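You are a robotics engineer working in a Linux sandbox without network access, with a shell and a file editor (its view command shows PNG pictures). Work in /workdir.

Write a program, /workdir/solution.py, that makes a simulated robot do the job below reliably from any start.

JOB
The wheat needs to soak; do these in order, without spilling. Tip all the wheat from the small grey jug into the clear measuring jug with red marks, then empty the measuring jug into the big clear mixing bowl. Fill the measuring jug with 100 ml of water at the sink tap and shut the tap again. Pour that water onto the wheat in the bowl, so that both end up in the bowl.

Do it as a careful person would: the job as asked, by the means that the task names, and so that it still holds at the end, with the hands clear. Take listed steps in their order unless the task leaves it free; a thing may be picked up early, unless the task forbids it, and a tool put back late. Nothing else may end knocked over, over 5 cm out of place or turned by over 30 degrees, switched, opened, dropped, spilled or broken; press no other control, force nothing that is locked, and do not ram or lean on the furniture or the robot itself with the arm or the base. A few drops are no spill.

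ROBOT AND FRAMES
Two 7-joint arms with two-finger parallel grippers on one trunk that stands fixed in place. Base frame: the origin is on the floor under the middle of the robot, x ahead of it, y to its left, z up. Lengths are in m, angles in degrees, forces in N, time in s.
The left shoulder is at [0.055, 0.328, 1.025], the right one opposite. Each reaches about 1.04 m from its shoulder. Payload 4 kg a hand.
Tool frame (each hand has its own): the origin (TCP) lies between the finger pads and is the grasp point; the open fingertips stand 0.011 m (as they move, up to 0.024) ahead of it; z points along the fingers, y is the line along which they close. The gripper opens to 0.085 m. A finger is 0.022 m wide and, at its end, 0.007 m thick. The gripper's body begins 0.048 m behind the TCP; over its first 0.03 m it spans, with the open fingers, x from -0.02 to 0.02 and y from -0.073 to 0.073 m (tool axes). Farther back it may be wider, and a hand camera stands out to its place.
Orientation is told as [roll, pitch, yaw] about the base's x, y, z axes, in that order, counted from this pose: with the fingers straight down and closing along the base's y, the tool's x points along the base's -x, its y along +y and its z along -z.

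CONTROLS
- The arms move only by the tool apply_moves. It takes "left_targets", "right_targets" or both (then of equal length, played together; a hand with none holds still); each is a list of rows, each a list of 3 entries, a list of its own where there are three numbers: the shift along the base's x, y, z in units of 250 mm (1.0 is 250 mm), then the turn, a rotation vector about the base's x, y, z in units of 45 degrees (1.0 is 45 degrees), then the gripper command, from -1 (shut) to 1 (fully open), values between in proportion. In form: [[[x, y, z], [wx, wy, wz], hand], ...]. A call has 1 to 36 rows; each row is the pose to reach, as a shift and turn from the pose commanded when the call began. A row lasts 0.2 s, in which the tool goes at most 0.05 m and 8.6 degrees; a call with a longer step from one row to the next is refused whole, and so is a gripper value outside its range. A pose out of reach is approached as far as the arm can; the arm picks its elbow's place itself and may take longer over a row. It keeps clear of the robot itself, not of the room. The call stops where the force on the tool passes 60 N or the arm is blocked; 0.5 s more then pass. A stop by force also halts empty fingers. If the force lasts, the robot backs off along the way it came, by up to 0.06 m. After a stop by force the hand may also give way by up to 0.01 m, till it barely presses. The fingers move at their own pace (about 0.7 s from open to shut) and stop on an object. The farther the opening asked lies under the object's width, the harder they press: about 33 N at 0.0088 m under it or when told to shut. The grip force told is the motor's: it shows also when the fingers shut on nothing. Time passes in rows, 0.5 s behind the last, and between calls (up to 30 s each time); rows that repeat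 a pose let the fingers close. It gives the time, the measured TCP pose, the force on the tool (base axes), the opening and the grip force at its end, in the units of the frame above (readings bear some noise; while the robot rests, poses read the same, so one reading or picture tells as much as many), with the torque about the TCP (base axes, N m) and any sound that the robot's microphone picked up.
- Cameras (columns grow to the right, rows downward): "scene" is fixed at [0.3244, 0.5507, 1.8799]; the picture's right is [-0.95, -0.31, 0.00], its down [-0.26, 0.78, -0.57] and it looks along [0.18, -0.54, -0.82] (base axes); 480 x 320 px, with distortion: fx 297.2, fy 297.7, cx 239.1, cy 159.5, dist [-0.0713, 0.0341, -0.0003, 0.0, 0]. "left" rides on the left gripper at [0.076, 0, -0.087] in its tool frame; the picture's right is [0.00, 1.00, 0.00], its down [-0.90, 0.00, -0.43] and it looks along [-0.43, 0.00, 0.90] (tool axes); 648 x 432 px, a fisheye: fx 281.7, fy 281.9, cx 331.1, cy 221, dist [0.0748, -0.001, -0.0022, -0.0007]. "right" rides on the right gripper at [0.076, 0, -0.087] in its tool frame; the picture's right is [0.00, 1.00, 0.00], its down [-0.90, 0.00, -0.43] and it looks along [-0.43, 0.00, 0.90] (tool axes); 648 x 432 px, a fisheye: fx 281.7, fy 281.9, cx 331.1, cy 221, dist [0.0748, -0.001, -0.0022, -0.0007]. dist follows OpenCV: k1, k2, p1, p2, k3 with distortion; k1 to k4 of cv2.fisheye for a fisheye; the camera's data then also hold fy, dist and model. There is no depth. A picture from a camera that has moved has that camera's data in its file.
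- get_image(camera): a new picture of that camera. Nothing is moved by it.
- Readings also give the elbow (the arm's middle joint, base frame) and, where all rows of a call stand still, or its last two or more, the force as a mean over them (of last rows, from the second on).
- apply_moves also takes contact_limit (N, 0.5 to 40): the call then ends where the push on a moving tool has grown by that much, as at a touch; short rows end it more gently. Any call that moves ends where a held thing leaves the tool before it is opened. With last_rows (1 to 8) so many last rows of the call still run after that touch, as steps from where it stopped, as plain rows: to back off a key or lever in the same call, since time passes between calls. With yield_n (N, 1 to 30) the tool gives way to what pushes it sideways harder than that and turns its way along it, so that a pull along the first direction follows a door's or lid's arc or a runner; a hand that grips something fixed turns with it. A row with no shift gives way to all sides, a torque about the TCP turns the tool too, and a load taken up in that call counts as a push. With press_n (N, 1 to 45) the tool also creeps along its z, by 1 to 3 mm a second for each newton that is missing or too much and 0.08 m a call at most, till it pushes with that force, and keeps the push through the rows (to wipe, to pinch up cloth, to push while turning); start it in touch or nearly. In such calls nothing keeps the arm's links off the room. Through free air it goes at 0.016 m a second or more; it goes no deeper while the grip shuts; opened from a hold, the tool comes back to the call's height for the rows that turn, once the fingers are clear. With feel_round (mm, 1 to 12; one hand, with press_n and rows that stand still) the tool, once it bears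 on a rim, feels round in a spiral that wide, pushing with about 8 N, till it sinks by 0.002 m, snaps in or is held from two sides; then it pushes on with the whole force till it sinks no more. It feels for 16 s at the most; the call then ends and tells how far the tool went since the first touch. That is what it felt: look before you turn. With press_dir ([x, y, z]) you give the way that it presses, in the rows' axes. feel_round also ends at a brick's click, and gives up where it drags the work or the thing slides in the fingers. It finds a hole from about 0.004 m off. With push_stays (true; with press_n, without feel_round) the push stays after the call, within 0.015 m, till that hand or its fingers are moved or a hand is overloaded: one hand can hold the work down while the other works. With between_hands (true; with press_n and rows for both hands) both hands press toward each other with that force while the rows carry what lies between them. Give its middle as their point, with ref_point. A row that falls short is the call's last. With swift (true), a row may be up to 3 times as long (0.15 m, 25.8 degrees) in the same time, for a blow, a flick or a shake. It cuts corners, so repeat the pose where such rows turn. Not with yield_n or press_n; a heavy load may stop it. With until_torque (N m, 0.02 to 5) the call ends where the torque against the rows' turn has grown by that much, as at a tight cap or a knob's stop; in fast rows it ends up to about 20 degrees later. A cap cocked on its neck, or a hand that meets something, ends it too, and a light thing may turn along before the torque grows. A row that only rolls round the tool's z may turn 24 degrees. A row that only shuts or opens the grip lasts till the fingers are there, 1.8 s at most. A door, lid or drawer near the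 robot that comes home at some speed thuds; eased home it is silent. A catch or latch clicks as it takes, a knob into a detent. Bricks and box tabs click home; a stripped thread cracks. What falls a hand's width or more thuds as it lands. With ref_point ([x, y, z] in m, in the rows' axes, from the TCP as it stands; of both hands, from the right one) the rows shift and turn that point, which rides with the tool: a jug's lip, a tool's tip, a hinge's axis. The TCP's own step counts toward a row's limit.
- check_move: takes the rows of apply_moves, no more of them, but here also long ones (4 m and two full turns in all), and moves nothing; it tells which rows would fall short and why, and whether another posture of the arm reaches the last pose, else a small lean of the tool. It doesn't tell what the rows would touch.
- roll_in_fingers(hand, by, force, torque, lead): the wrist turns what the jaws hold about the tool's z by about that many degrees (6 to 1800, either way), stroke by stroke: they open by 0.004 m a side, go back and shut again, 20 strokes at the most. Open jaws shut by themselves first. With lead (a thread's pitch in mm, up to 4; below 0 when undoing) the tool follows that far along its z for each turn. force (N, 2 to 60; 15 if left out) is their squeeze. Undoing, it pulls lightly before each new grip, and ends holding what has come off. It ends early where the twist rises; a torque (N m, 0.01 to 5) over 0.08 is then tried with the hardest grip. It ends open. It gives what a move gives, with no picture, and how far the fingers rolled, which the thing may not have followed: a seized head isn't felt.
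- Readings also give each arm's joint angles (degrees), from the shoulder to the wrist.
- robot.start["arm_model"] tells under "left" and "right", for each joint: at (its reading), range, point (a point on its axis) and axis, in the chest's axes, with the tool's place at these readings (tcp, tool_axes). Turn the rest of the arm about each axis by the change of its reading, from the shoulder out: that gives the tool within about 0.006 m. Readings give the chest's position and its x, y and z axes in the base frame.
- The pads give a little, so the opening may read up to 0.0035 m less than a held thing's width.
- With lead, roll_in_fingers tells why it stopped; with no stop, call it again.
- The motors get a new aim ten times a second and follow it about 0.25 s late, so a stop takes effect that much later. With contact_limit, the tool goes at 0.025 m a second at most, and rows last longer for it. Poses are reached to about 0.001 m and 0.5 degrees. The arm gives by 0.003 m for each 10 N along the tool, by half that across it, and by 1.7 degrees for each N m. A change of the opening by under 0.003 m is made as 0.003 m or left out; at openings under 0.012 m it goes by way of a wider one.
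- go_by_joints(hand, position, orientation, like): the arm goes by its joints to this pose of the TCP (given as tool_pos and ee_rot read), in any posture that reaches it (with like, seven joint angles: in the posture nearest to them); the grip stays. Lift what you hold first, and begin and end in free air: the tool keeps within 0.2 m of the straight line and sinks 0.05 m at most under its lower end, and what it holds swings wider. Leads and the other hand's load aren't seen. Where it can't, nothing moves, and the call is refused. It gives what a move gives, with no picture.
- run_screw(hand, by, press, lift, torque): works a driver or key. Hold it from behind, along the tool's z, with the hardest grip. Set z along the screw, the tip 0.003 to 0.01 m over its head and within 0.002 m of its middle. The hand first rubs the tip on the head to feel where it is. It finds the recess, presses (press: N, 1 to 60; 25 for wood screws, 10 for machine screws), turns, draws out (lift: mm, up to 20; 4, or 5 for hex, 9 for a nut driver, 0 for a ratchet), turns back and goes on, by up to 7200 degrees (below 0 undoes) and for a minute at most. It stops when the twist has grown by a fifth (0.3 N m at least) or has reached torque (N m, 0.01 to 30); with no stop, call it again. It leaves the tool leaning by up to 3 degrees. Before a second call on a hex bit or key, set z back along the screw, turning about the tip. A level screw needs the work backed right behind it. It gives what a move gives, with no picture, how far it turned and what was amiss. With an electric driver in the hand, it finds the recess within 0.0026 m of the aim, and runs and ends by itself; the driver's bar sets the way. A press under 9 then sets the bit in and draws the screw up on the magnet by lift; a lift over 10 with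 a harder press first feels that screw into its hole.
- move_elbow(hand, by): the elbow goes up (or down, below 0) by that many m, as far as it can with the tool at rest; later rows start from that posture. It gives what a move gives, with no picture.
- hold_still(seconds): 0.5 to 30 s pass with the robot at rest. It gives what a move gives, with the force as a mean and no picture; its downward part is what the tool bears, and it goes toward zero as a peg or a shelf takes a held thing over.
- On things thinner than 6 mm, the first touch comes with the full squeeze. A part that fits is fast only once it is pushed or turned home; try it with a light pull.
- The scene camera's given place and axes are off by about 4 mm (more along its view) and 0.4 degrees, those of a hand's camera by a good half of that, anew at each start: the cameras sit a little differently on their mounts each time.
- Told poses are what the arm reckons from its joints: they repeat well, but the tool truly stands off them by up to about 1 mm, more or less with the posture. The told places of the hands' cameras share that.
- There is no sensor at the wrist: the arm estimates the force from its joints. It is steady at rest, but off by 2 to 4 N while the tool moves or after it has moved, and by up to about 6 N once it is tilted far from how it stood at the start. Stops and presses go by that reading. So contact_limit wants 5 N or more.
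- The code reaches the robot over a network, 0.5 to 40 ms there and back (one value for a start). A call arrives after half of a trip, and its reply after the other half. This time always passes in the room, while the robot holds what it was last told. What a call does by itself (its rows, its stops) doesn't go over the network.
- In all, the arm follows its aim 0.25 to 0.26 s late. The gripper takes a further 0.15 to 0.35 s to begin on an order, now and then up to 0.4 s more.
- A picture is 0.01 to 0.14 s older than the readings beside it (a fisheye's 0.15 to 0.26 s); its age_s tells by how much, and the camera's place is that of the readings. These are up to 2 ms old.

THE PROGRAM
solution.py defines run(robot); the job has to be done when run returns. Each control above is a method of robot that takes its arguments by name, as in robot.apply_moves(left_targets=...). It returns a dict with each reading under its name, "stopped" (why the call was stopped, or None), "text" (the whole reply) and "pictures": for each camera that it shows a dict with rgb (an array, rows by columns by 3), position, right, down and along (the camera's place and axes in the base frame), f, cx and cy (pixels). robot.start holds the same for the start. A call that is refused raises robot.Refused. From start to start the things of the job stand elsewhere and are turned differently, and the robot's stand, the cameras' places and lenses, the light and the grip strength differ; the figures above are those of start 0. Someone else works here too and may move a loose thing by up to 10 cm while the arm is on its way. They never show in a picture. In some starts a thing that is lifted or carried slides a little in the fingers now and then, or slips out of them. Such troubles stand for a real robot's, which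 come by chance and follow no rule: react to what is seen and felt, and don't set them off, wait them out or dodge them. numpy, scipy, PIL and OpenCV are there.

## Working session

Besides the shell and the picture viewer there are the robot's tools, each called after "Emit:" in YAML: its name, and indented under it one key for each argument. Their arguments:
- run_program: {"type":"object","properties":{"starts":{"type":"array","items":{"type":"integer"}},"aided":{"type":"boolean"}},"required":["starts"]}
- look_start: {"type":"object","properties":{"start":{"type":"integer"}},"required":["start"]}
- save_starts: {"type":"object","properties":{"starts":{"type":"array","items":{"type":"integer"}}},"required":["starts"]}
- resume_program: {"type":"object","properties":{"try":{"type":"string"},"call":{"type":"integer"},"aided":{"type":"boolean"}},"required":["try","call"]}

Start 0 reads:
t: 0.0
left_tool_pos: [0.3736, 0.3354, 1.1294]
left_ee_rot: [0.0, -0.1, 0.0]
left_ft_force: [0.0, 0.0, 0.0]
left_torque: [0.0, 0.0, 0.0]
left_gripper_width: 0.0851
left_gripper_force: 0.0
left_joint angles: [-106.7, -15.3, -82.6, 89.8, -15.2, 92.1, -156.2]
left_elbow: [0.0831, 0.2149, 1.429]
right_tool_pos: [0.3732, -0.3357, 1.1292]
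right_ee_rot: [0.0, 0.0, 0.0]
right_ft_force: [0.0, 0.0, 0.0]
right_torque: [0.0, 0.0, 0.0]
right_gripper_width: 0.0851
right_gripper_force: 0.1
right_joint angles: [-107.8, -17.9, -80.1, 89.9, -17.7, 93.2, -152.8]
right_elbow: [0.0912, -0.198, 1.4227]
chest position: [-0.0, -0.0002, 1.0248]
chest axes: [[1.0, 0.0, 0.0], [0.0, 1.0, 0.0], [0.0, 0.0, 1.0]]
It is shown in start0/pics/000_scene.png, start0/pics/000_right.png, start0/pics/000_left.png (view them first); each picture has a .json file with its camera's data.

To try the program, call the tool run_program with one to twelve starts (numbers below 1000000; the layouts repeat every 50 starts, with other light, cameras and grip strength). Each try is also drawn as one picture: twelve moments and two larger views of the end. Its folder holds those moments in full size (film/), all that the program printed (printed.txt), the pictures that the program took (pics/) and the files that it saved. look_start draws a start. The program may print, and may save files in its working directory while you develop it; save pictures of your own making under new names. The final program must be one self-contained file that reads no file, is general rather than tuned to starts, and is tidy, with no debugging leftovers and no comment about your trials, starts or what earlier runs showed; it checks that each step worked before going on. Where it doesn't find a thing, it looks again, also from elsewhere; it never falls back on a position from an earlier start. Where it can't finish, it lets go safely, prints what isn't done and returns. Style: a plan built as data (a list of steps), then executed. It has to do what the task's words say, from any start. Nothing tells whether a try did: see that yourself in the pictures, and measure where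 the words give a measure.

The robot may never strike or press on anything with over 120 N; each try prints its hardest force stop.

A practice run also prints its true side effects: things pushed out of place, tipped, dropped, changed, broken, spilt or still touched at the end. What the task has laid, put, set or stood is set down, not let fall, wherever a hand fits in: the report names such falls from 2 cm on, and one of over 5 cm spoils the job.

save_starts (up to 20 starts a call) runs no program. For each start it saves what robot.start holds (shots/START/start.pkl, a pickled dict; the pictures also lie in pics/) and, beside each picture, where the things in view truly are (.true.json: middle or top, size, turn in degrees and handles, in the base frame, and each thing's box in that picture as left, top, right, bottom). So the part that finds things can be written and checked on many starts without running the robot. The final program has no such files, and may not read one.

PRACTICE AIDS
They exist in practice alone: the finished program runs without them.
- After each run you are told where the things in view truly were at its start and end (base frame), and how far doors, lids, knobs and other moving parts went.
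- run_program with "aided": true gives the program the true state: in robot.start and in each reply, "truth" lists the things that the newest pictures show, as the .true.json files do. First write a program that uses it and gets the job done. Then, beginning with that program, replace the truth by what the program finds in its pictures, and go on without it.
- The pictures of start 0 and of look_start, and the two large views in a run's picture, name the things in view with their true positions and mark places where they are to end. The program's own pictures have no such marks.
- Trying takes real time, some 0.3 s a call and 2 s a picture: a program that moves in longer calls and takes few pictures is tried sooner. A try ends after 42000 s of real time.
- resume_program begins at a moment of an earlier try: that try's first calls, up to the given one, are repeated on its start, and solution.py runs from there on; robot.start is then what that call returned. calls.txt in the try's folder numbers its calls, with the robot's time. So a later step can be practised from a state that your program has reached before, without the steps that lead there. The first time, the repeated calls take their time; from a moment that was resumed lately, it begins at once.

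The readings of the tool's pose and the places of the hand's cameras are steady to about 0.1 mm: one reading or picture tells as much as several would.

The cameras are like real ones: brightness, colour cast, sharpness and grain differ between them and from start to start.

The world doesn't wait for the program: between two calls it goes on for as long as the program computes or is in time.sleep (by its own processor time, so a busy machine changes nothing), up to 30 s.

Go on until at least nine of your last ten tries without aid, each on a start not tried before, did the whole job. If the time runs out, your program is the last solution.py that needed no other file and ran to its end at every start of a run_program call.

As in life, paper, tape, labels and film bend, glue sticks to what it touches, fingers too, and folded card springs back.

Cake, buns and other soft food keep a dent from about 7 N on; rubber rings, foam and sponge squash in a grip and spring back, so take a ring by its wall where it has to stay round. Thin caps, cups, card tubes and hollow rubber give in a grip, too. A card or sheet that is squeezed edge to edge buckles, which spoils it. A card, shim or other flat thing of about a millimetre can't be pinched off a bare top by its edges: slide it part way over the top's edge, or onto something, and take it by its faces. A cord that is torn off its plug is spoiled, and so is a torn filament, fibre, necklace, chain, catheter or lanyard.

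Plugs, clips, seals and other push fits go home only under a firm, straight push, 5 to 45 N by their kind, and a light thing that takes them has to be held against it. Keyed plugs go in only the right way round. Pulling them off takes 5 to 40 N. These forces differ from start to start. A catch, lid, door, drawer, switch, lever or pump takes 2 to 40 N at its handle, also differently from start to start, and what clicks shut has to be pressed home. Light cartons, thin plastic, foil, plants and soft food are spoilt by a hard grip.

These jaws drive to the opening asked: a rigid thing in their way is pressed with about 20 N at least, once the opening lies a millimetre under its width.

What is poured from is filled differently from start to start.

```bash
cd /workdir; ls -laR . | head -50; cat start0/pics/*.json; nproc; free -g; python3 -c "import cv2, scipy, numpy; print(cv2.__version__, scipy.__version__, numpy.__version__)"; pip list 2>/dev/null
```

```text
.:
total 16
drwxr-xr-x  4 agent agent 4096 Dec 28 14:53 .
drwxr-xr-x 22 root  root  4096 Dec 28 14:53 ..
drwxr-xr-x  2 agent agent 4096 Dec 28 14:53 pics
drwxr-xr-x  3 agent agent 4096 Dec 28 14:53 start0

./pics:
total 8
drwxr-xr-x 2 agent agent 4096 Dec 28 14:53 .
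drwxr-xr-x 4 agent agent 4096 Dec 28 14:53 ..

./start0:
total 12
drwxr-xr-x 3 agent agent 4096 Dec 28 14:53 .
drwxr-xr-x 4 agent agent 4096 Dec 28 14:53 ..
drwxr-xr-x 2 agent agent 4096 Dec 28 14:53 pics

./start0/pics:
total 1024
drwxr-xr-x 2 agent agent   4096 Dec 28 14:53 .
drwxr-xr-x 3 agent agent   4096 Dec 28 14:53 ..
-rw-r--r-- 1 agent agent    270 Jan  1  1970 000_left.json
-rw-r--r-- 1 agent agent 344166 Jan  1  1970 000_left.png
-rw-r--r-- 1 agent agent    271 Jan  1  1970 000_right.json
-rw-r--r-- 1 agent agent 425749 Jan  1  1970 000_right.png
-rw-r--r-- 1 agent agent    274 Jan  1  1970 000_scene.json
-rw-r--r-- 1 agent agent 253371 Jan  1  1970 000_scene.png
{"position": [0.2982, 0.335, 1.2166], "right": [0.0003, 1.0, 0.0016], "down": [0.9015, -0.0009, 0.4329], "along": [0.4329, 0.0012, -0.9015], "f": 281.7, "cx": 331.1, "cy": 221.0, "fy": 281.9, "dist": [0.0748, -0.001, -0.0022, -0.0007], "model": "fisheye", "age_s": 0.19}{"position": [0.2975, -0.3351, 1.2156], "right": [0.0004, 1.0, 0.0018], "down": [0.902, -0.0011, 0.4317], "along": [0.4317, 0.0014, -0.902], "f": 281.7, "cx": 331.1, "cy": 221.0, "fy": 281.9, "dist": [0.0748, -0.001, -0.0022, -0.0007], "model": "fisheye", "age_s": 0.207}{"position": [0.3244, 0.5507, 1.8799], "right": [-0.9497, -0.3132, 0.0], "down": [-0.2576, 0.7809, -0.569], "along": [0.1783, -0.5404, -0.8223], "f": 297.2, "cx": 239.1, "cy": 159.5, "fy": 297.7, "dist": [-0.0713, 0.0341, -0.0003, 0.0, 0], "model": "radial", "age_s": 0.102}2
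               total        used        free      shared  buff/cache   available
Mem:               3           0           3           0           0           3
Swap:              0           0           0
4.12.0 1.16.1 2.3.5
```

View /workdir/start0/pics/000_scene.png

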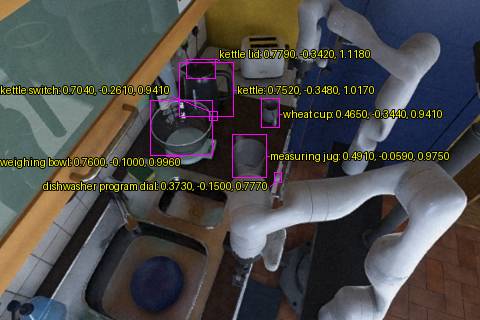

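View /workdir/start0/pics/000_left.png

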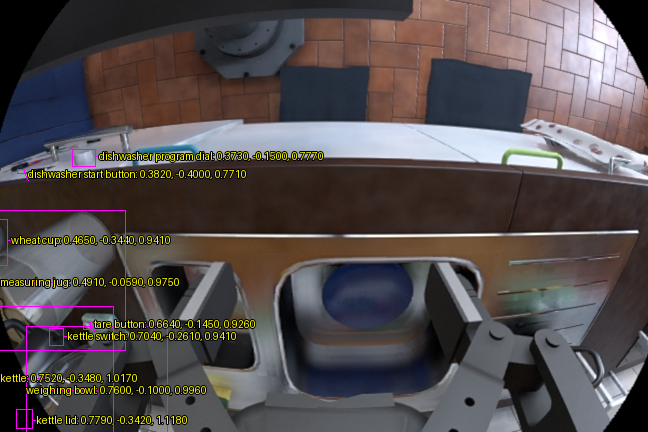

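View /workdir/start0/pics/000_right.png

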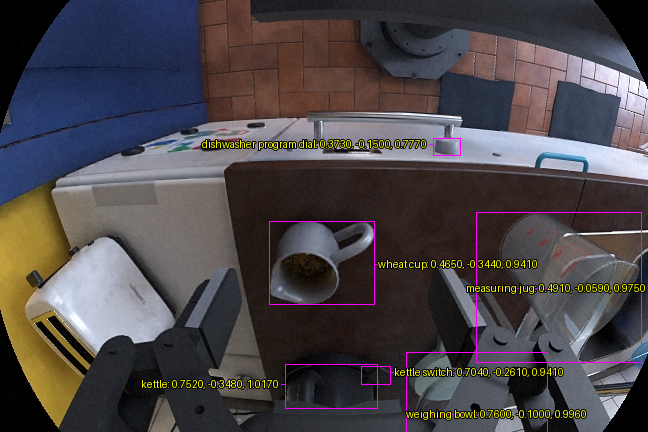

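Emit:
save_starts:
  starts: [0,1,2,3,4,5,6,7,8,9,10,11,12,13,14,15,16,17,18,19]

```text
shots/0: start.pkl, pics/000_scene.true.json, pics/000_right.true.json, pics/000_left.true.json
shots/1: start.pkl, pics/000_scene.true.json, pics/000_right.true.json, pics/000_left.true.json
shots/2: start.pkl, pics/000_scene.true.json, pics/000_right.true.json, pics/000_left.true.json
shots/3: start.pkl, pics/000_scene.true.json, pics/000_right.true.json, pics/000_left.true.json
shots/4: start.pkl, pics/000_scene.true.json, pics/000_right.true.json, pics/000_left.true.json
shots/5: start.pkl, pics/000_scene.true.json, pics/000_right.true.json, pics/000_left.true.json
shots/6: start.pkl, pics/000_scene.true.json, pics/000_right.true.json, pics/000_left.true.json
shots/7: start.pkl, pics/000_scene.true.json, pics/000_right.true.json, pics/000_left.true.json
shots/8: start.pkl, pics/000_scene.true.json, pics/000_right.true.json, pics/000_left.true.json
shots/9: start.pkl, pics/000_scene.true.json, pics/000_right.true.json, pics/000_left.true.json
shots/10: start.pkl, pics/000_scene.true.json, pics/000_right.true.json, pics/000_left.true.json
shots/11: start.pkl, pics/000_scene.true.json, pics/000_right.true.json, pics/000_left.true.json
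shots/12: start.pkl, pics/000_scene.true.json, pics/000_right.true.json, pics/000_left.true.json
shots/13: start.pkl, pics/000_scene.true.json, pics/000_right.true.json, pics/000_left.true.json
shots/14: start.pkl, pics/000_scene.true.json, pics/000_right.true.json, pics/000_left.true.json
shots/15: start.pkl, pics/000_scene.true.json, pics/000_right.true.json, pics/000_left.true.json
shots/16: start.pkl, pics/000_scene.true.json, pics/000_right.true.json, pics/000_left.true.json
shots/17: start.pkl, pics/000_scene.true.json, pics/000_right.true.json, pics/000_left.true.json
shots/18: start.pkl, pics/000_scene.true.json, pics/000_right.true.json, pics/000_left.true.json
shots/19: start.pkl, pics/000_scene.true.json, pics/000_right.true.json, pics/000_left.true.json
```

Emit:
save_starts:
  starts: [20,21,22,23,24,25,26,27,28,29,30,31,32,33,34,35,36,37,38,39]

```text
shots/20: start.pkl, pics/000_scene.true.json, pics/000_right.true.json, pics/000_left.true.json
shots/21: start.pkl, pics/000_scene.true.json, pics/000_right.true.json, pics/000_left.true.json
shots/22: start.pkl, pics/000_scene.true.json, pics/000_right.true.json, pics/000_left.true.json
shots/23: start.pkl, pics/000_scene.true.json, pics/000_right.true.json, pics/000_left.true.json
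shots/24: start.pkl, pics/000_scene.true.json, pics/000_right.true.json, pics/000_left.true.json
shots/25: start.pkl, pics/000_scene.true.json, pics/000_right.true.json, pics/000_left.true.json
shots/26: start.pkl, pics/000_scene.true.json, pics/000_right.true.json, pics/000_left.true.json
shots/27: start.pkl, pics/000_scene.true.json, pics/000_right.true.json, pics/000_left.true.json
shots/28: start.pkl, pics/000_scene.true.json, pics/000_right.true.json, pics/000_left.true.json
shots/29: start.pkl, pics/000_scene.true.json, pics/000_right.true.json, pics/000_left.true.json
shots/30: start.pkl, pics/000_scene.true.json, pics/000_right.true.json, pics/000_left.true.json
shots/31: start.pkl, pics/000_scene.true.json, pics/000_right.true.json, pics/000_left.true.json
shots/32: start.pkl, pics/000_scene.true.json, pics/000_right.true.json, pics/000_left.true.json
shots/33: start.pkl, pics/000_scene.true.json, pics/000_right.true.json, pics/000_left.true.json
shots/34: start.pkl, pics/000_scene.true.json, pics/000_right.true.json, pics/000_left.true.json
shots/35: start.pkl, pics/000_scene.true.json, pics/000_right.true.json, pics/000_left.true.json
shots/36: start.pkl, pics/000_scene.true.json, pics/000_right.true.json, pics/000_left.true.json
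shots/37: start.pkl, pics/000_scene.true.json, pics/000_right.true.json, pics/000_left.true.json
shots/38: start.pkl, pics/000_scene.true.json, pics/000_right.true.json, pics/000_left.true.json
shots/39: start.pkl, pics/000_scene.true.json, pics/000_right.true.json, pics/000_left.true.json
```

```bash
cd /workdir; ls -R shots/0; cat shots/0/pics/*.true.json; python3 -c "
import pickle
d=pickle.load(open('shots/0/start.pkl','rb'))
for k,v in d.items():
    if k=='pictures':
        for c,p in v.items(): print(c,{a:(b if a!='rgb' else b.shape) for a,b in p.items()})
    else: print(k,':',v)
"
```

```text
shots/0:
pics
start.pkl

shots/0/pics:
000_left.json
000_left.png
000_left.true.json
000_right.json
000_right.png
000_right.true.json
000_scene.json
000_scene.png
000_scene.true.json
{"time_s": 0.0, "things": [{"name": "wheat cup", "centre": [0.465, -0.344, 0.941], "size": [0.123, 0.072, 0.076], "yaw": 120.0, "tilt": 0, "foot_top_z": [0.903, 0.979], "box": [-17, 219, 7, 265]}, {"name": "measuring jug", "centre": [0.491, -0.059, 0.975], "size": [0.173, 0.12, 0.145], "yaw": -51.0, "tilt": 0, "foot_top_z": [0.903, 1.048], "handles": [[0.541, -0.122, 0.983]], "box": [-7, 210, 125, 350]}, {"name": "weighing bowl", "centre": [0.76, -0.1, 0.996], "size": [0.23, 0.23, 0.13], "yaw": -90.0, "tilt": 0, "foot_top_z": [0.931, 1.061], "box": [26, 326, 167, 455]}, {"name": "dishwasher start button", "centre": [0.382, -0.4, 0.771], "handles": [[0.38, -0.4, 0.771]], "moves": "slides", "axis": [1.0, 0.0, 0.0], "now": -0.0, "shut_open": [0.0, 0.002], "box": [17, 169, 24, 173]}, {"name": "kettle switch", "centre": [0.704, -0.261, 0.941], "handles": [[0.7, -0.258, 0.945]], "moves": "turns", "axis": [-0.71, -0.71, 0.0], "pivot": [0.731, -0.289, 0.941], "now": 0.0, "shut_open": [0.0, 14.0], "box":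 [49, 328, 63, 345]}, {"name": "dishwasher program dial", "centre": [0.373, -0.15, 0.777], "handles": [[0.37, -0.15, 0.777]], "moves": "turns", "axis": [1.0, 0.0, 0.0], "pivot": [0.384, -0.15, 0.777], "now": 0.0, "shut_open": [0.0, 240.0], "box": [72, 149, 95, 166]}, {"name": "tare button", "centre": [0.664, -0.145, 0.926], "handles": [[0.664, -0.145, 0.929]], "moves": "slides", "axis": [0.0, 0.0, -1.0], "now": -0.0, "shut_open": [0.0, 0.003], "box": [83, 321, 90, 329]}, {"name": "kettle lid", "centre": [0.779, -0.342, 1.118], "handles": [[0.795, -0.337, 1.141]], "moves": "turns", "axis": [0.26, -0.97, 0.0], "pivot": [0.723, -0.356, 1.118], "now": -0.0, "shut_open": [0.0, 82.0], "box": [16, 409, 32, 428]}, {"name": "kettle", "centre": [0.752, -0.348, 1.017], "size": [0.219, 0.156, 0.196], "yaw": -165.0, "tilt": 0, "foot_top_z": [0.919, 1.115], "handles": [[0.662, -0.373, 1.032]], "box": [-10, 306, 113, 465]}]}{"time_s": 0.0, "things": [{"name": "wheat cup", "centre": [0.465, -0.344, 0.941], "size": [0.123, 0.072, 0.076], "yaw": 120.0, "tilt": 0, "foot_top_z": [0.903, 0.979], "box": [269, 221, 374, 304]}, {"name": "measuring jug", "centre": [0.491, -0.059, 0.975], "size": [0.173, 0.12, 0.145], "yaw": -51.0, "tilt": 0, "foot_top_z": [0.903, 1.048], "handles": [[0.541, -0.122, 0.983]], "box": [476, 212, 641, 362]}, {"name": "weighing bowl", "centre": [0.76, -0.1, 0.996], "size": [0.23, 0.23, 0.13], "yaw": -90.0, "tilt": 0, "foot_top_z": [0.931, 1.061], "box": [406, 352, 547, 472]}, {"name": "dishwasher start button", "centre": [0.382, -0.4, 0.771], "handles": [[0.38, -0.4, 0.771]], "moves": "slides", "axis": [1.0, 0.0, 0.0], "now": -0.0, "shut_open": [0.0, 0.002]}, {"name": "kettle switch", "centre": [0.704, -0.261, 0.941], "handles": [[0.7, -0.258, 0.945]], "moves": "turns",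 "axis": [-0.71, -0.71, 0.0], "pivot": [0.731, -0.289, 0.941], "now": 0.0, "shut_open": [0.0, 14.0], "box": [361, 366, 390, 384]}, {"name": "dishwasher program dial", "centre": [0.373, -0.15, 0.777], "handles": [[0.37, -0.15, 0.777]], "moves": "turns", "axis": [1.0, 0.0, 0.0], "pivot": [0.384, -0.15, 0.777], "now": 0.0, "shut_open": [0.0, 240.0], "box": [433, 138, 460, 155]}, {"name": "tare button", "centre": [0.664, -0.145, 0.926], "handles": [[0.664, -0.145, 0.929]], "moves": "slides", "axis": [0.0, 0.0, -1.0], "now": -0.0, "shut_open": [0.0, 0.003]}, {"name": "kettle lid", "centre": [0.779, -0.342, 1.118], "handles": [[0.795, -0.337, 1.141]], "moves": "turns", "axis": [0.26, -0.97, 0.0], "pivot": [0.723, -0.356, 1.118], "now": -0.0, "shut_open": [0.0, 82.0]}, {"name": "kettle", "centre": [0.752, -0.348, 1.017], "size": [0.219, 0.156, 0.196], "yaw": -165.0, "tilt": 0, "foot_top_z": [0.919, 1.115], "handles": [[0.662, -0.373, 1.032]], "box": [285, 364, 377, 408]}]}{"time_s": 0.0, "things": [{"name": "wheat cup", "centre": [0.465, -0.344, 0.941], "size": [0.123, 0.072, 0.076], "yaw": 120.0, "tilt": 0, "foot_top_z": [0.903, 0.979], "box": [261, 98, 279, 127]}, {"name": "measuring jug", "centre": [0.491, -0.059, 0.975], "size": [0.173, 0.12, 0.145], "yaw": -51.0, "tilt": 0, "foot_top_z": [0.903, 1.048], "handles": [[0.541, -0.122, 0.983]], "box": [232, 134, 266, 177]}, {"name": "weighing bowl", "centre": [0.76, -0.1, 0.996], "size": [0.23, 0.23, 0.13], "yaw": -90.0, "tilt": 0, "foot_top_z": [0.931, 1.061], "box": [150, 100, 212, 155]}, {"name": "dishwasher start button", "centre": [0.382, -0.4, 0.771], "handles": [[0.38, -0.4, 0.771]], "moves": "slides", "axis": [1.0, 0.0, 0.0], "now": -0.0, "shut_open": [0.0, 0.002]}, {"name": "kettle switch", "centre": [0.704, -0.261, 0.941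], "handles": [[0.7, -0.258, 0.945]], "moves": "turns", "axis": [-0.71, -0.71, 0.0], "pivot": [0.731, -0.289, 0.941], "now": 0.0, "shut_open": [0.0, 14.0], "box": [209, 111, 217, 120]}, {"name": "dishwasher program dial", "centre": [0.373, -0.15, 0.777], "handles": [[0.37, -0.15, 0.777]], "moves": "turns", "axis": [1.0, 0.0, 0.0], "pivot": [0.384, -0.15, 0.777], "now": 0.0, "shut_open": [0.0, 240.0], "box": [274, 172, 281, 182]}, {"name": "tare button", "centre": [0.664, -0.145, 0.926], "handles": [[0.664, -0.145, 0.929]], "moves": "slides", "axis": [0.0, 0.0, -1.0], "now": -0.0, "shut_open": [0.0, 0.003]}, {"name": "kettle lid", "centre": [0.779, -0.342, 1.118], "handles": [[0.795, -0.337, 1.141]], "moves": "turns", "axis": [0.26, -0.97, 0.0], "pivot": [0.723, -0.356, 1.118], "now": -0.0, "shut_open": [0.0, 82.0], "box": [186, 59, 215, 78]}, {"name": "kettle", "centre": [0.752, -0.348, 1.017], "size": [0.219, 0.156, 0.196], "yaw": -165.0, "tilt": 0, "foot_top_z": [0.919, 1.115], "handles": [[0.662, -0.373, 1.032]], "box": [179, 62, 233, 116]}]}stopped : None
text : t: 0.0
left_tool_pos: [0.3736, 0.3354, 1.1294]
left_ee_rot: [0.0, -0.1, 0.0]
left_ft_force: [0.0, 0.0, 0.0]
left_torque: [0.0, 0.0, 0.0]
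left_gripper_width: 0.0851
left_gripper_force: 0.0
left_joint angles: [-106.7, -15.3, -82.6, 89.8, -15.2, 92.1, -156.2]
left_elbow: [0.0831, 0.2149, 1.429]
right_tool_pos: [0.3732, -0.3357, 1.1292]
right_ee_rot: [0.0, 0.0, 0.0]
right_ft_force: [0.0, 0.0, 0.0]
right_torque: [0.0, 0.0, 0.0]
right_gripper_width: 0.0851
right_gripper_force: 0.1
right_joint angles: [-107.8, -17.9, -80.1, 89.9, -17.7, 93.2, -152.8]
right_elbow: [0.0912, -0.198, 1.4227]
chest position: [-0.0, -0.0002, 1.0248]
chest axes: [[1.0, 0.0, 0.0], [0.0, 1.0, 0.0], [0.0, 0.0, 1.0]]
t : 0.0
left_tool_pos : [0.3736, 0.3354, 1.1294]
left_ee_rot : [0.0, -0.1, 0.0]
left_ft_force : [0.0, 0.0, 0.0]
left_torque : [0.0, 0.0, 0.0]
left_gripper_width : 0.0851
left_gripper_force : 0.0
left_joint angles : [-106.7, -15.3, -82.6, 89.8, -15.2, 92.1, -156.2]
left_elbow : [0.0831, 0.2149, 1.429]
right_tool_pos : [0.3732, -0.3357, 1.1292]
right_ee_rot : [0.0, 0.0, 0.0]
right_ft_force : [0.0, 0.0, 0.0]
right_torque : [0.0, 0.0, 0.0]
right_gripper_width : 0.0851
right_gripper_force : 0.1
right_joint angles : [-107.8, -17.9, -80.1, 89.9, -17.7, 93.2, -152.8]
right_elbow : [0.0912, -0.198, 1.4227]
chest position : [-0.0, -0.0002, 1.0248]
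chest axes : [[1.0, 0.0, 0.0], [0.0, 1.0, 0.0], [0.0, 0.0, 1.0]]
scene {'position': array([0.3244, 0.5507, 1.8799]), 'right': array([-0.9497, -0.3132,  0.    ]), 'down': array([-0.2576,  0.7809, -0.569 ]), 'along': array([ 0.1783, -0.5404, -0.8223]), 'f': 297.2, 'cx': 239.1, 'cy': 159.5, 'fy': 297.7, 'dist': array([-0.0713,  0.0341, -0.0003,  0.    ,  0.    ]), 'model': 'radial', 'age_s': 0.102, 'rgb': (320, 480, 3)}
right {'position': array([ 0.2975, -0.3351,  1.2156]), 'right': array([4.0e-04, 1.0e+00, 1.8e-03]), 'down': array([ 0.902 , -0.0011,  0.4317]), 'along': array([ 0.4317,  0.0014, -0.902 ]), 'f': 281.7, 'cx': 331.1, 'cy': 221.0, 'fy': 281.9, 'dist': array([ 0.0748, -0.001 , -0.0022, -0.0007]), 'model': 'fisheye', 'age_s': 0.207, 'rgb': (432, 648, 3)}
left {'position': array([0.2982, 0.335 , 1.2166]), 'right': array([3.0e-04, 1.0e+00, 1.6e-03]), 'down': array([ 9.015e-01, -9.000e-04,  4.329e-01]), 'along': array([ 0.4329,  0.0012, -0.9015]), 'f': 281.7, 'cx': 331.1, 'cy': 221.0, 'fy': 281.9, 'dist': array([ 0.0748, -0.001 , -0.0022, -0.0007]), 'model': 'fisheye', 'age_s': 0.19, 'rgb': (432, 648, 3)}
arm_model : {'left': {'at': [-106.72, -15.33, -82.59, 89.82, -15.21, 92.07, -156.19], 'range': [[-175.0, 175.0], [-126.0, 126.0], [-175.0, 175.0], [2.0, 145.0], [-175.0, 175.0], [-117.0, 117.0], [-175.0, 175.0]], 'point': [[0.06, 0.33, -0.1284], [0.0549, 0.3285, 0.0], [0.0647, 0.2734, 0.2029], [0.0833, 0.2145, 0.4041], [0.2764, 0.293, 0.4102], [0.3733, 0.3356, 0.4141], [0.3735, 0.3355, 0.2467]], 'axis': [[0.0, 0.0, -1.0], [-0.9577, -0.2877, 0.0], [0.076, -0.2531, 0.9644], [-0.3986, 0.8789, 0.2621], [0.9142, 0.4036, 0.0371], [-0.4038, 0.9148, -0.0001], [0.0009, 0.0003, -1.0]], 'slides': [False, False, False, False, False, False, False], 'tcp': [0.3736, 0.3355, 0.1046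], 'tool_axes': [[-1.0, -0.0002, -0.0009], [-0.0002, 1.0, 0.0003], [0.0009, 0.0003, -1.0]]}, 'right': {'at': [-107.81, -17.94, -80.06, 89.87, -17.7, 93.21, -152.78], 'range': [[-175.0, 175.0], [-126.0, 126.0], [-175.0, 175.0], [2.0, 145.0], [-175.0, 175.0], [-117.0, 117.0], [-175.0, 175.0]], 'point': [[0.06, -0.33, -0.1284], [0.0549, -0.3284, 0.0], [0.0686, -0.2647, 0.2001], [0.0913, -0.1976, 0.3984], [0.2792, -0.2875, 0.408], [0.3734, -0.3358, 0.4138], [0.3733, -0.3356, 0.2464]], 'axis': [[0.0, 0.0, 1.0], [0.9521, -0.3058, 0.0], [-0.0942, -0.2933, -0.9514], [0.451, 0.8394, -0.3034], [-0.8877, 0.457, -0.0553], [0.4577, 0.8891, 0.0002], [0.0005, -0.0005, 1.0]], 'slides': [False, False, False, False, False, False, False], 'tcp': [0.3733, -0.3355, 0.1043], 'tool_axes': [[-1.0, 0.0002, 0.0005], [0.0002, 1.0, 0.0005], [-0.0005, 0.0005, -1.0]]}}
```

Emit:
save_starts:
  starts: [40,41,42,43,44,45,46,47,48,49]

```text
shots/40: start.pkl, pics/000_scene.true.json, pics/000_right.true.json, pics/000_left.true.json
shots/41: start.pkl, pics/000_scene.true.json, pics/000_right.true.json, pics/000_left.true.json
shots/42: start.pkl, pics/000_scene.true.json, pics/000_right.true.json, pics/000_left.true.json
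shots/43: start.pkl, pics/000_scene.true.json, pics/000_right.true.json, pics/000_left.true.json
shots/44: start.pkl, pics/000_scene.true.json, pics/000_right.true.json, pics/000_left.true.json
shots/45: start.pkl, pics/000_scene.true.json, pics/000_right.true.json, pics/000_left.true.json
shots/46: start.pkl, pics/000_scene.true.json, pics/000_right.true.json, pics/000_left.true.json
shots/47: start.pkl, pics/000_scene.true.json, pics/000_right.true.json, pics/000_left.true.json
shots/48: start.pkl, pics/000_scene.true.json, pics/000_right.true.json, pics/000_left.true.json
shots/49: start.pkl, pics/000_scene.true.json, pics/000_right.true.json, pics/000_left.true.json
```

```bash
cd /workdir; cat > tools_truth.py <<'E'
import json,glob,pickle
def things(s):
    out={}
    for f in glob.glob(f'shots/{s}/pics/*.true.json'):
        for t in json.load(open(f))['things']: out[t['name']]=t
    return out
if __name__=='__main__':
  names=set()
  for s in range(50):
    try: T=things(s); d=pickle.load(open(f'shots/{s}/start.pkl','rb'))
    except Exception as e: continue
    names|=set(T)
    def f(n):
        t=T.get(n)
        return '-' if t is None else f"{t['centre']} {t.get('size')} {t.get('yaw')}"
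    print(s,'cup',f('wheat cup'),'jug',f('measuring jug'),'bowl',f('weighing bowl'),'dial',T.get('dishwasher program dial',{}).get('centre'),T.get('dishwasher start button',{}).get('centre'))
  print(names)
E
python3 tools_truth.py
```

```text
0 cup [0.465, -0.344, 0.941] [0.123, 0.072, 0.076] 120.0 jug [0.491, -0.059, 0.975] [0.173, 0.12, 0.145] -51.0 bowl [0.76, -0.1, 0.996] [0.23, 0.23, 0.13] -90.0 dial [0.373, -0.15, 0.777] [0.382, -0.4, 0.771]
1 cup [0.466, -0.421, 0.941] [0.123, 0.072, 0.076] 116.0 jug [0.462, -0.088, 0.975] [0.173, 0.12, 0.145] -171.0 bowl [0.71, -0.15, 0.996] [0.23, 0.23, 0.13] -90.0 dial [0.323, -0.2, 0.777] [0.332, -0.45, 0.771]
2 cup [0.524, -0.361, 0.941] [0.123, 0.072, 0.076] -22.0 jug [0.488, -0.171, 0.975] [0.173, 0.12, 0.145] 65.0 bowl [0.76, -0.2, 0.996] [0.23, 0.23, 0.13] -90.0 dial [0.373, -0.25, 0.777] [0.382, -0.5, 0.771]
3 cup [0.55, -0.386, 0.941] [0.123, 0.072, 0.076] 106.0 jug [0.544, -0.047, 0.975] [0.173, 0.12, 0.145] 105.0 bowl [0.86, -0.1, 0.996] [0.23, 0.23, 0.13] -90.0 dial [0.473, -0.15, 0.777] [0.482, -0.4, 0.771]
4 cup [0.475, -0.332, 0.941] [0.123, 0.072, 0.076] 103.0 jug [0.484, -0.122, 0.975] [0.173, 0.12, 0.145] 1.0 bowl [0.76, -0.1, 0.996] [0.23, 0.23, 0.13] -90.0 dial [0.373, -0.15, 0.777] [0.382, -0.4, 0.771]
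5 cup [0.499, -0.41, 0.941] [0.123, 0.072, 0.076] -70.0 jug [0.46, -0.17, 0.975] [0.173, 0.12, 0.145] 112.0 bowl [0.76, -0.2, 0.996] [0.23, 0.23, 0.13] -90.0 dial [0.373, -0.25, 0.777] [0.382, -0.5, 0.771]
6 cup [0.592, -0.344, 0.941] [0.123, 0.072, 0.076] 49.0 jug [0.563, -0.137, 0.975] [0.173, 0.12, 0.145] -129.0 bowl [0.86, -0.1, 0.996] [0.23, 0.23, 0.13] -90.0 dial [0.473, -0.15, 0.777] [0.482, -0.4, 0.771]
7 cup [0.441, -0.458, 0.941] [0.123, 0.072, 0.076] 20.0 jug [0.477, -0.146, 0.975] [0.173, 0.12, 0.145] 132.0 bowl [0.76, -0.15, 0.996] [0.23, 0.23, 0.13] -90.0 dial [0.373, -0.2, 0.777] [0.382, -0.45, 0.771]
8 cup [0.504, -0.494, 0.941] [0.123, 0.072, 0.076] -51.0 jug [0.532, -0.173, 0.975] [0.173, 0.12, 0.145] -84.0 bowl [0.76, -0.2, 0.996] [0.23, 0.23, 0.13] -90.0 dial [0.373, -0.25, 0.777] [0.382, -0.5, 0.771]
9 cup [0.44, -0.397, 0.941] [0.123, 0.072, 0.076] -93.0 jug [0.487, -0.161, 0.975] [0.173, 0.12, 0.145] -54.0 bowl [0.76, -0.2, 0.996] [0.23, 0.23, 0.13] -90.0 dial [0.373, -0.25, 0.777] [0.382, -0.5, 0.771]
10 cup [0.449, -0.511, 0.941] [0.123, 0.072, 0.076] -118.0 jug [0.52, -0.288, 0.975] [0.173, 0.12, 0.145] -84.0 bowl [0.76, -0.2, 0.996] [0.23, 0.23, 0.13] -90.0 dial [0.373, -0.25, 0.777] [0.382, -0.5, 0.771]
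11 cup [0.56, -0.437, 0.941] [0.123, 0.072, 0.076] -79.0 jug [0.547, -0.166, 0.975] [0.173, 0.12, 0.145] -58.0 bowl [0.86, -0.2, 0.996] [0.23, 0.23, 0.13] -90.0 dial None [0.482, -0.5, 0.771]
12 cup [0.6, -0.346, 0.941] [0.123, 0.072, 0.076] 87.0 jug [0.598, -0.145, 0.975] [0.173, 0.12, 0.145] -47.0 bowl [0.86, -0.2, 0.996] [0.23, 0.23, 0.13] -90.0 dial [0.473, -0.25, 0.777] [0.482, -0.5, 0.771]
13 cup [0.5, -0.426, 0.941] [0.123, 0.072, 0.076] 102.0 jug [0.51, -0.239, 0.975] [0.173, 0.12, 0.145] -12.0 bowl [0.76, -0.15, 0.996] [0.23, 0.23, 0.13] -90.0 dial [0.373, -0.2, 0.777] [0.382, -0.45, 0.771]
14 cup [0.553, -0.501, 0.941] [0.123, 0.072, 0.076] -73.0 jug [0.498, -0.179, 0.975] [0.173, 0.12, 0.145] -10.0 bowl [0.76, -0.2, 0.996] [0.23, 0.23, 0.13] -90.0 dial [0.373, -0.25, 0.777] [0.382, -0.5, 0.771]
15 cup [0.373, -0.436, 0.941] [0.123, 0.072, 0.076] 113.0 jug [0.443, -0.196, 0.975] [0.173, 0.12, 0.145] 82.0 bowl [0.71, -0.2, 0.996] [0.23, 0.23, 0.13] -90.0 dial [0.323, -0.25, 0.777] [0.332, -0.5, 0.771]
16 cup [0.5, -0.431, 0.941] [0.123, 0.072, 0.076] 70.0 jug [0.498, -0.23, 0.975] [0.173, 0.12, 0.145] 34.0 bowl [0.76, -0.2, 0.996] [0.23, 0.23, 0.13] -90.0 dial [0.373, -0.25, 0.777] [0.382, -0.5, 0.771]
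17 cup [0.426, -0.389, 0.941] [0.123, 0.072, 0.076] -94.0 jug [0.466, -0.158, 0.975] [0.173, 0.12, 0.145] 20.0 bowl [0.76, -0.2, 0.996] [0.23, 0.23, 0.13] -90.0 dial [0.373, -0.25, 0.777] [0.382, -0.5, 0.771]
18 cup [0.538, -0.376, 0.941] [0.123, 0.072, 0.076] -97.0 jug [0.551, -0.126, 0.975] [0.173, 0.12, 0.145] -166.0 bowl [0.86, -0.1, 0.996] [0.23, 0.23, 0.13] -90.0 dial [0.473, -0.15, 0.777] [0.482, -0.4, 0.771]
19 cup [0.509, -0.256, 0.941] [0.123, 0.072, 0.076] 69.0 jug [0.493, -0.059, 0.975] [0.173, 0.12, 0.145] -121.0 bowl [0.76, -0.1, 0.996] [0.23, 0.23, 0.13] -90.0 dial [0.373, -0.15, 0.777] [0.382, -0.4, 0.771]
20 cup [0.481, -0.446, 0.941] [0.123, 0.072, 0.076] -54.0 jug [0.505, -0.096, 0.975] [0.173, 0.12, 0.145] -5.0 bowl [0.76, -0.15, 0.996] [0.23, 0.23, 0.13] -90.0 dial [0.373, -0.2, 0.777] [0.382, -0.45, 0.771]
21 cup [0.559, -0.353, 0.941] [0.123, 0.072, 0.076] 107.0 jug [0.568, -0.096, 0.975] [0.173, 0.12, 0.145] 72.0 bowl [0.86, -0.1, 0.996] [0.23, 0.23, 0.13] -90.0 dial [0.473, -0.15, 0.777] [0.482, -0.4, 0.771]
22 cup [0.475, -0.344, 0.941] [0.123, 0.072, 0.076] 153.0 jug [0.479, -0.15, 0.975] [0.173, 0.12, 0.145] 166.0 bowl [0.76, -0.2, 0.996] [0.23, 0.23, 0.13] -90.0 dial [0.373, -0.25, 0.777] [0.382, -0.5, 0.771]
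23 cup [0.5, -0.39, 0.941] [0.123, 0.072, 0.076] 179.0 jug [0.481, -0.066, 0.975] [0.173, 0.12, 0.145] 48.0 bowl [0.76, -0.1, 0.996] [0.23, 0.23, 0.13] -90.0 dial [0.373, -0.15, 0.777] [0.382, -0.4, 0.771]
24 cup [0.486, -0.36, 0.941] [0.123, 0.072, 0.076] -82.0 jug [0.502, -0.129, 0.975] [0.173, 0.12, 0.145] 6.0 bowl [0.76, -0.1, 0.996] [0.23, 0.23, 0.13] -90.0 dial [0.373, -0.15, 0.777] [0.382, -0.4, 0.771]
25 cup [0.422, -0.339, 0.941] [0.123, 0.072, 0.076] -39.0 jug [0.47, -0.102, 0.975] [0.173, 0.12, 0.145] -55.0 bowl [0.71, -0.15, 0.996] [0.23, 0.23, 0.13] -90.0 dial [0.323, -0.2, 0.777] [0.332, -0.45, 0.771]
26 cup [0.504, -0.367, 0.941] [0.123, 0.072, 0.076] 36.0 jug [0.456, -0.177, 0.975] [0.173, 0.12, 0.145] -48.0 bowl [0.76, -0.15, 0.996] [0.23, 0.23, 0.13] -90.0 dial [0.373, -0.2, 0.777] [0.382, -0.45, 0.771]
27 cup [0.427, -0.387, 0.941] [0.123, 0.072, 0.076] -45.0 jug [0.47, -0.218, 0.975] [0.173, 0.12, 0.145] 6.0 bowl [0.71, -0.15, 0.996] [0.23, 0.23, 0.13] -90.0 dial [0.323, -0.2, 0.777] [0.332, -0.45, 0.771]
28 cup [0.447, -0.354, 0.941] [0.123, 0.072, 0.076] 176.0 jug [0.476, -0.186, 0.975] [0.173, 0.12, 0.145] -115.0 bowl [0.76, -0.2, 0.996] [0.23, 0.23, 0.13] -90.0 dial [0.373, -0.25, 0.777] [0.382, -0.5, 0.771]
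29 cup [0.469, -0.402, 0.941] [0.123, 0.072, 0.076] 14.0 jug [0.456, -0.24, 0.975] [0.173, 0.12, 0.145] -159.0 bowl [0.76, -0.2, 0.996] [0.23, 0.23, 0.13] -90.0 dial [0.373, -0.25, 0.777] [0.382, -0.5, 0.771]
30 cup [0.536, -0.392, 0.941] [0.123, 0.072, 0.076] 132.0 jug [0.536, -0.028, 0.975] [0.173, 0.12, 0.145] -106.0 bowl [0.86, -0.1, 0.996] [0.23, 0.23, 0.13] -90.0 dial [0.473, -0.15, 0.777] [0.482, -0.4, 0.771]
31 cup [0.509, -0.283, 0.941] [0.123, 0.072, 0.076] -94.0 jug [0.483, -0.085, 0.975] [0.173, 0.12, 0.145] -86.0 bowl [0.76, -0.1, 0.996] [0.23, 0.23, 0.13] -90.0 dial [0.373, -0.15, 0.777] [0.382, -0.4, 0.771]
32 cup [0.482, -0.372, 0.941] [0.123, 0.072, 0.076] 173.0 jug [0.487, -0.156, 0.975] [0.173, 0.12, 0.145] 84.0 bowl [0.71, -0.2, 0.996] [0.23, 0.23, 0.13] -90.0 dial [0.323, -0.25, 0.777] [0.332, -0.5, 0.771]
33 cup [0.461, -0.312, 0.941] [0.123, 0.072, 0.076] 73.0 jug [0.486, -0.05, 0.975] [0.173, 0.12, 0.145] 178.0 bowl [0.76, -0.1, 0.996] [0.23, 0.23, 0.13] -90.0 dial [0.373, -0.15, 0.777] [0.382, -0.4, 0.771]
34 cup [0.537, -0.42, 0.941] [0.123, 0.072, 0.076] 103.0 jug [0.46, -0.231, 0.975] [0.173, 0.12, 0.145] 112.0 bowl [0.76, -0.2, 0.996] [0.23, 0.23, 0.13] -90.0 dial None [0.382, -0.5, 0.771]
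35 cup [0.547, -0.389, 0.941] [0.123, 0.072, 0.076] -99.0 jug [0.557, -0.104, 0.975] [0.173, 0.12, 0.145] 92.0 bowl [0.86, -0.1, 0.996] [0.23, 0.23, 0.13] -90.0 dial [0.473, -0.15, 0.777] [0.482, -0.4, 0.771]
36 cup [0.55, -0.35, 0.941] [0.123, 0.072, 0.076] -81.0 jug [0.608, -0.113, 0.975] [0.173, 0.12, 0.145] -7.0 bowl [0.86, -0.1, 0.996] [0.23, 0.23, 0.13] -90.0 dial [0.473, -0.15, 0.777] [0.482, -0.4, 0.771]
37 cup [0.438, -0.252, 0.941] [0.123, 0.072, 0.076] 173.0 jug [0.484, -0.064, 0.975] [0.173, 0.12, 0.145] 124.0 bowl [0.76, -0.1, 0.996] [0.23, 0.23, 0.13] -90.0 dial [0.373, -0.15, 0.777] [0.382, -0.4, 0.771]
38 cup [0.54, -0.452, 0.941] [0.123, 0.072, 0.076] -123.0 jug [0.479, -0.125, 0.975] [0.173, 0.12, 0.145] 178.0 bowl [0.76, -0.2, 0.996] [0.23, 0.23, 0.13] -90.0 dial [0.373, -0.25, 0.777] [0.382, -0.5, 0.771]
39 cup [0.511, -0.265, 0.941] [0.123, 0.072, 0.076] -97.0 jug [0.491, -0.052, 0.975] [0.173, 0.12, 0.145] 34.0 bowl [0.76, -0.1, 0.996] [0.23, 0.23, 0.13] -90.0 dial [0.373, -0.15, 0.777] [0.382, -0.4, 0.771]
40 cup [0.408, -0.403, 0.941] [0.123, 0.072, 0.076] -86.0 jug [0.432, -0.158, 0.975] [0.173, 0.12, 0.145] 143.0 bowl [0.71, -0.15, 0.996] [0.23, 0.23, 0.13] -90.0 dial [0.323, -0.2, 0.777] [0.332, -0.45, 0.771]
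41 cup [0.426, -0.414, 0.941] [0.123, 0.072, 0.076] -85.0 jug [0.485, -0.04, 0.975] [0.173, 0.12, 0.145] -11.0 bowl [0.76, -0.1, 0.996] [0.23, 0.23, 0.13] -90.0 dial [0.373, -0.15, 0.777] [0.382, -0.4, 0.771]
42 cup [0.435, -0.377, 0.941] [0.123, 0.072, 0.076] -33.0 jug [0.45, -0.223, 0.975] [0.173, 0.12, 0.145] -170.0 bowl [0.76, -0.2, 0.996] [0.23, 0.23, 0.13] -90.0 dial [0.373, -0.25, 0.777] [0.382, -0.5, 0.771]
43 cup [0.5, -0.465, 0.941] [0.123, 0.072, 0.076] 17.0 jug [0.517, -0.271, 0.975] [0.173, 0.12, 0.145] 73.0 bowl [0.76, -0.15, 0.996] [0.23, 0.23, 0.13] -90.0 dial [0.373, -0.2, 0.777] [0.382, -0.45, 0.771]
44 cup [0.447, -0.38, 0.941] [0.123, 0.072, 0.076] -125.0 jug [0.457, -0.147, 0.975] [0.173, 0.12, 0.145] -144.0 bowl [0.76, -0.2, 0.996] [0.23, 0.23, 0.13] -90.0 dial [0.373, -0.25, 0.777] [0.382, -0.5, 0.771]
45 cup [0.549, -0.393, 0.941] [0.123, 0.072, 0.076] -2.0 jug [0.49, -0.1, 0.975] [0.173, 0.12, 0.145] -154.0 bowl [0.76, -0.1, 0.996] [0.23, 0.23, 0.13] -90.0 dial [0.373, -0.15, 0.777] [0.382, -0.4, 0.771]
46 cup [0.472, -0.506, 0.941] [0.123, 0.072, 0.076] -40.0 jug [0.502, -0.183, 0.975] [0.173, 0.12, 0.145] 46.0 bowl [0.76, -0.2, 0.996] [0.23, 0.23, 0.13] -90.0 dial [0.373, -0.25, 0.777] [0.382, -0.5, 0.771]
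47 cup [0.429, -0.312, 0.941] [0.123, 0.072, 0.076] 139.0 jug [0.502, -0.04, 0.975] [0.173, 0.12, 0.145] 37.0 bowl [0.76, -0.1, 0.996] [0.23, 0.23, 0.13] -90.0 dial [0.373, -0.15, 0.777] [0.382, -0.4, 0.771]
48 cup [0.49, -0.414, 0.941] [0.123, 0.072, 0.076] -138.0 jug [0.442, -0.121, 0.975] [0.173, 0.12, 0.145] 174.0 bowl [0.71, -0.15, 0.996] [0.23, 0.23, 0.13] -90.0 dial [0.323, -0.2, 0.777] [0.332, -0.45, 0.771]
49 cup [0.613, -0.412, 0.941] [0.123, 0.072, 0.076] 28.0 jug [0.53, -0.12, 0.975] [0.173, 0.12, 0.145] -98.0 bowl [0.86, -0.2, 0.996] [0.23, 0.23, 0.13] -90.0 dial [0.473, -0.25, 0.777] [0.482, -0.5, 0.771]
{'weighing bowl', 'measuring jug', 'dishwasher power button', 'dishwasher start button', 'kitchen scale', 'kettle lid', 'dishwasher program dial', 'kitchen tap spout', 'lunch plate', 'blue door handle', 'kettle', 'tare button', 'kettle switch', 'kettle base', 'wheat cup'}
```

```bash
cd /workdir; python3 - <<'E'
from tools_truth import *
seen=set()
for s in range(50):
    T=things(s)
    b=T['weighing bowl']['centre']
    for n in ['kitchen tap spout','kitchen scale','lunch plate','kettle base','kettle','blue door handle']:
        if n in T and (n not in seen or n in('kitchen tap spout','lunch plate')):
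            seen.add(n); print(s,b,T[n])
E
python3 - <<'E'
import pickle,cv2,numpy as np
ims=[]
for s in [0,1,3,8]:
    d=pickle.load(open(f'/workdir/shots/{s}/start.pkl','rb'))
    ims.append(cv2.resize(d['pictures']['scene']['rgb'][:,:,::-1],None,fx=2,fy=2,interpolation=cv2.INTER_CUBIC))
    print({k:v for k,v in d['pictures']['scene'].items() if k!='rgb'})
cv2.imwrite('/tmp/a.png',np.vstack([np.hstack(ims[:2]),np.hstack(ims[2:])]))
E
```

```text
0 [0.76, -0.1, 0.996] {'name': 'kettle', 'centre': [0.752, -0.348, 1.017], 'size': [0.219, 0.156, 0.196], 'yaw': -165.0, 'tilt': 0, 'foot_top_z': [0.919, 1.115], 'handles': [[0.662, -0.373, 1.032]], 'box': [-10, 306, 113, 465]}
1 [0.71, -0.15, 0.996] {'name': 'kitchen tap spout', 'centre': [0.775, 0.205, 1.009], 'handles': [[0.724, 0.241, 1.032]], 'moves': 'turns', 'axis': [0.0, 0.0, 1.0], 'pivot': [0.84, 0.16, 0.905], 'now': -0.0, 'shut_open': [-15.0, 55.0], 'box': [231, 398, 257, 420]}
1 [0.71, -0.15, 0.996] {'name': 'kitchen scale', 'centre': [0.699, -0.152, 0.917], 'size': [0.184, 0.207, 0.028], 'yaw': -82.0, 'tilt': 0, 'foot_top_z': [0.903, 0.931], 'box': [56, 287, 131, 368]}
1 [0.71, -0.15, 0.996] {'name': 'lunch plate', 'centre': [0.63, 0.36, 0.768], 'size': [0.19, 0.181, 0.023], 'yaw': -111.0, 'tilt': 0, 'foot_top_z': [0.756, 0.779], 'box': [296, 235, 393, 313]}
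1 [0.71, -0.15, 0.996] {'name': 'kettle base', 'centre': [0.732, -0.39, 0.914], 'size': [0.179, 0.179, 0.023], 'yaw': -165.0, 'tilt': 0, 'foot_top_z': [0.903, 0.926], 'box': [7, 292, 71, 361]}
11 [0.86, -0.2, 0.996] {'name': 'blue door handle', 'centre': [0.312, -1.004, 1.04], 'handles': [[0.28, -0.932, 1.04]], 'moves': 'turns', 'axis': [0.0, -1.0, 0.0], 'pivot': [0.35, -1.0, 1.04], 'now': -0.0, 'shut_open': [0.0, 40.0]}
15 [0.71, -0.2, 0.996] {'name': 'lunch plate', 'centre': [0.63, 0.31, 0.768], 'size': [0.19, 0.181, 0.023], 'yaw': -111.0, 'tilt': 0, 'foot_top_z': [0.756, 0.779], 'box': [270, 233, 367, 312]}
25 [0.71, -0.15, 0.996] {'name': 'kitchen tap spout', 'centre': [0.775, 0.205, 1.009], 'handles': [[0.724, 0.241, 1.032]], 'moves': 'turns', 'axis': [0.0, 0.0, 1.0], 'pivot': [0.84, 0.16, 0.905], 'now': -0.0, 'shut_open': [-15.0, 55.0], 'box': [231, 397, 248, 409]}
25 [0.71, -0.15, 0.996] {'name': 'lunch plate', 'centre': [0.63, 0.36, 0.768], 'size': [0.19, 0.181, 0.023], 'yaw': -111.0, 'tilt': 0, 'foot_top_z': [0.756, 0.779], 'box': [295, 233, 392, 311]}
27 [0.71, -0.15, 0.996] {'name': 'kitchen tap spout', 'centre': [0.775, 0.205, 1.009], 'handles': [[0.724, 0.241, 1.032]], 'moves': 'turns', 'axis': [0.0, 0.0, 1.0], 'pivot': [0.84, 0.16, 0.905], 'now': -0.0, 'shut_open': [-15.0, 55.0], 'box': [236, 399, 245, 406]}
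27 [0.71, -0.15, 0.996] {'name': 'lunch plate', 'centre': [0.63, 0.36, 0.768], 'size': [0.19, 0.181, 0.023], 'yaw': -111.0, 'tilt': 0, 'foot_top_z': [0.756, 0.779], 'box': [295, 235, 392, 312]}
32 [0.71, -0.2, 0.996] {'name': 'lunch plate', 'centre': [0.63, 0.31, 0.768], 'size': [0.19, 0.181, 0.023], 'yaw': -111.0, 'tilt': 0, 'foot_top_z': [0.756, 0.779], 'box': [268, 235, 367, 314]}
40 [0.71, -0.15, 0.996] {'name': 'kitchen tap spout', 'centre': [0.775, 0.205, 1.009], 'handles': [[0.724, 0.241, 1.032]], 'moves': 'turns', 'axis': [0.0, 0.0, 1.0], 'pivot': [0.84, 0.16, 0.905], 'now': -0.0, 'shut_open': [-15.0, 55.0], 'box': [224, 400, 259, 434]}
40 [0.71, -0.15, 0.996] {'name': 'lunch plate', 'centre': [0.63, 0.36, 0.768], 'size': [0.19, 0.181, 0.023], 'yaw': -111.0, 'tilt': 0, 'foot_top_z': [0.756, 0.779], 'box': [294, 236, 392, 315]}
48 [0.71, -0.15, 0.996] {'name': 'kitchen tap spout', 'centre': [0.775, 0.205, 1.009], 'handles': [[0.724, 0.241, 1.032]], 'moves': 'turns', 'axis': [0.0, 0.0, 1.0], 'pivot': [0.84, 0.16, 0.905], 'now': -0.0, 'shut_open': [-15.0, 55.0], 'box': [231, 399, 256, 418]}
48 [0.71, -0.15, 0.996] {'name': 'lunch plate', 'centre': [0.63, 0.36, 0.768], 'size': [0.19, 0.181, 0.023], 'yaw': -111.0, 'tilt': 0, 'foot_top_z': [0.756, 0.779], 'box': [296, 235, 394, 314]}
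{'position': array([0.3244, 0.5507, 1.8799]), 'right': array([-0.9497, -0.3132,  0.    ]), 'down': array([-0.2576,  0.7809, -0.569 ]), 'along': array([ 0.1783, -0.5404, -0.8223]), 'f': 297.2, 'cx': 239.1, 'cy': 159.5, 'fy': 297.7, 'dist': array([-0.0713,  0.0341, -0.0003,  0.    ,  0.    ]), 'model': 'radial', 'age_s': 0.102}
{'position': array([0.1364, 0.4899, 1.8407]), 'right': array([-0.8401, -0.5424,  0.    ]), 'down': array([-0.4241,  0.6569, -0.6234]), 'along': array([ 0.3381, -0.5237, -0.7819]), 'f': 309.4, 'cx': 239.1, 'cy': 159.5, 'fy': 310.0, 'dist': array([-0.0713,  0.0341, -0.0003,  0.    ,  0.    ]), 'model': 'radial', 'age_s': 0.037}
{'position': array([ 0.6751, -0.713 ,  1.8234]), 'right': array([0.9865, 0.1639, 0.    ]), 'down': array([ 0.1278, -0.7689, -0.6264]), 'along': array([-0.1027,  0.618 , -0.7795]), 'f': 300.0, 'cx': 239.1, 'cy': 159.5, 'fy': 300.5, 'dist': array([-0.0713,  0.0341, -0.0003,  0.    ,  0.    ]), 'model': 'radial', 'age_s': 0.041}
{'position': array([ 0.3936, -0.7572,  1.8727]), 'right': array([ 0.966 , -0.2586,  0.    ]), 'down': array([-0.2083, -0.7782, -0.5925]), 'along': array([ 0.1532,  0.5723, -0.8056]), 'f': 291.5, 'cx': 239.1, 'cy': 159.5, 'fy': 292.0, 'dist': array([-0.0713,  0.0341, -0.0003,  0.    ,  0.    ]), 'model': 'radial', 'age_s': 0.06}
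```

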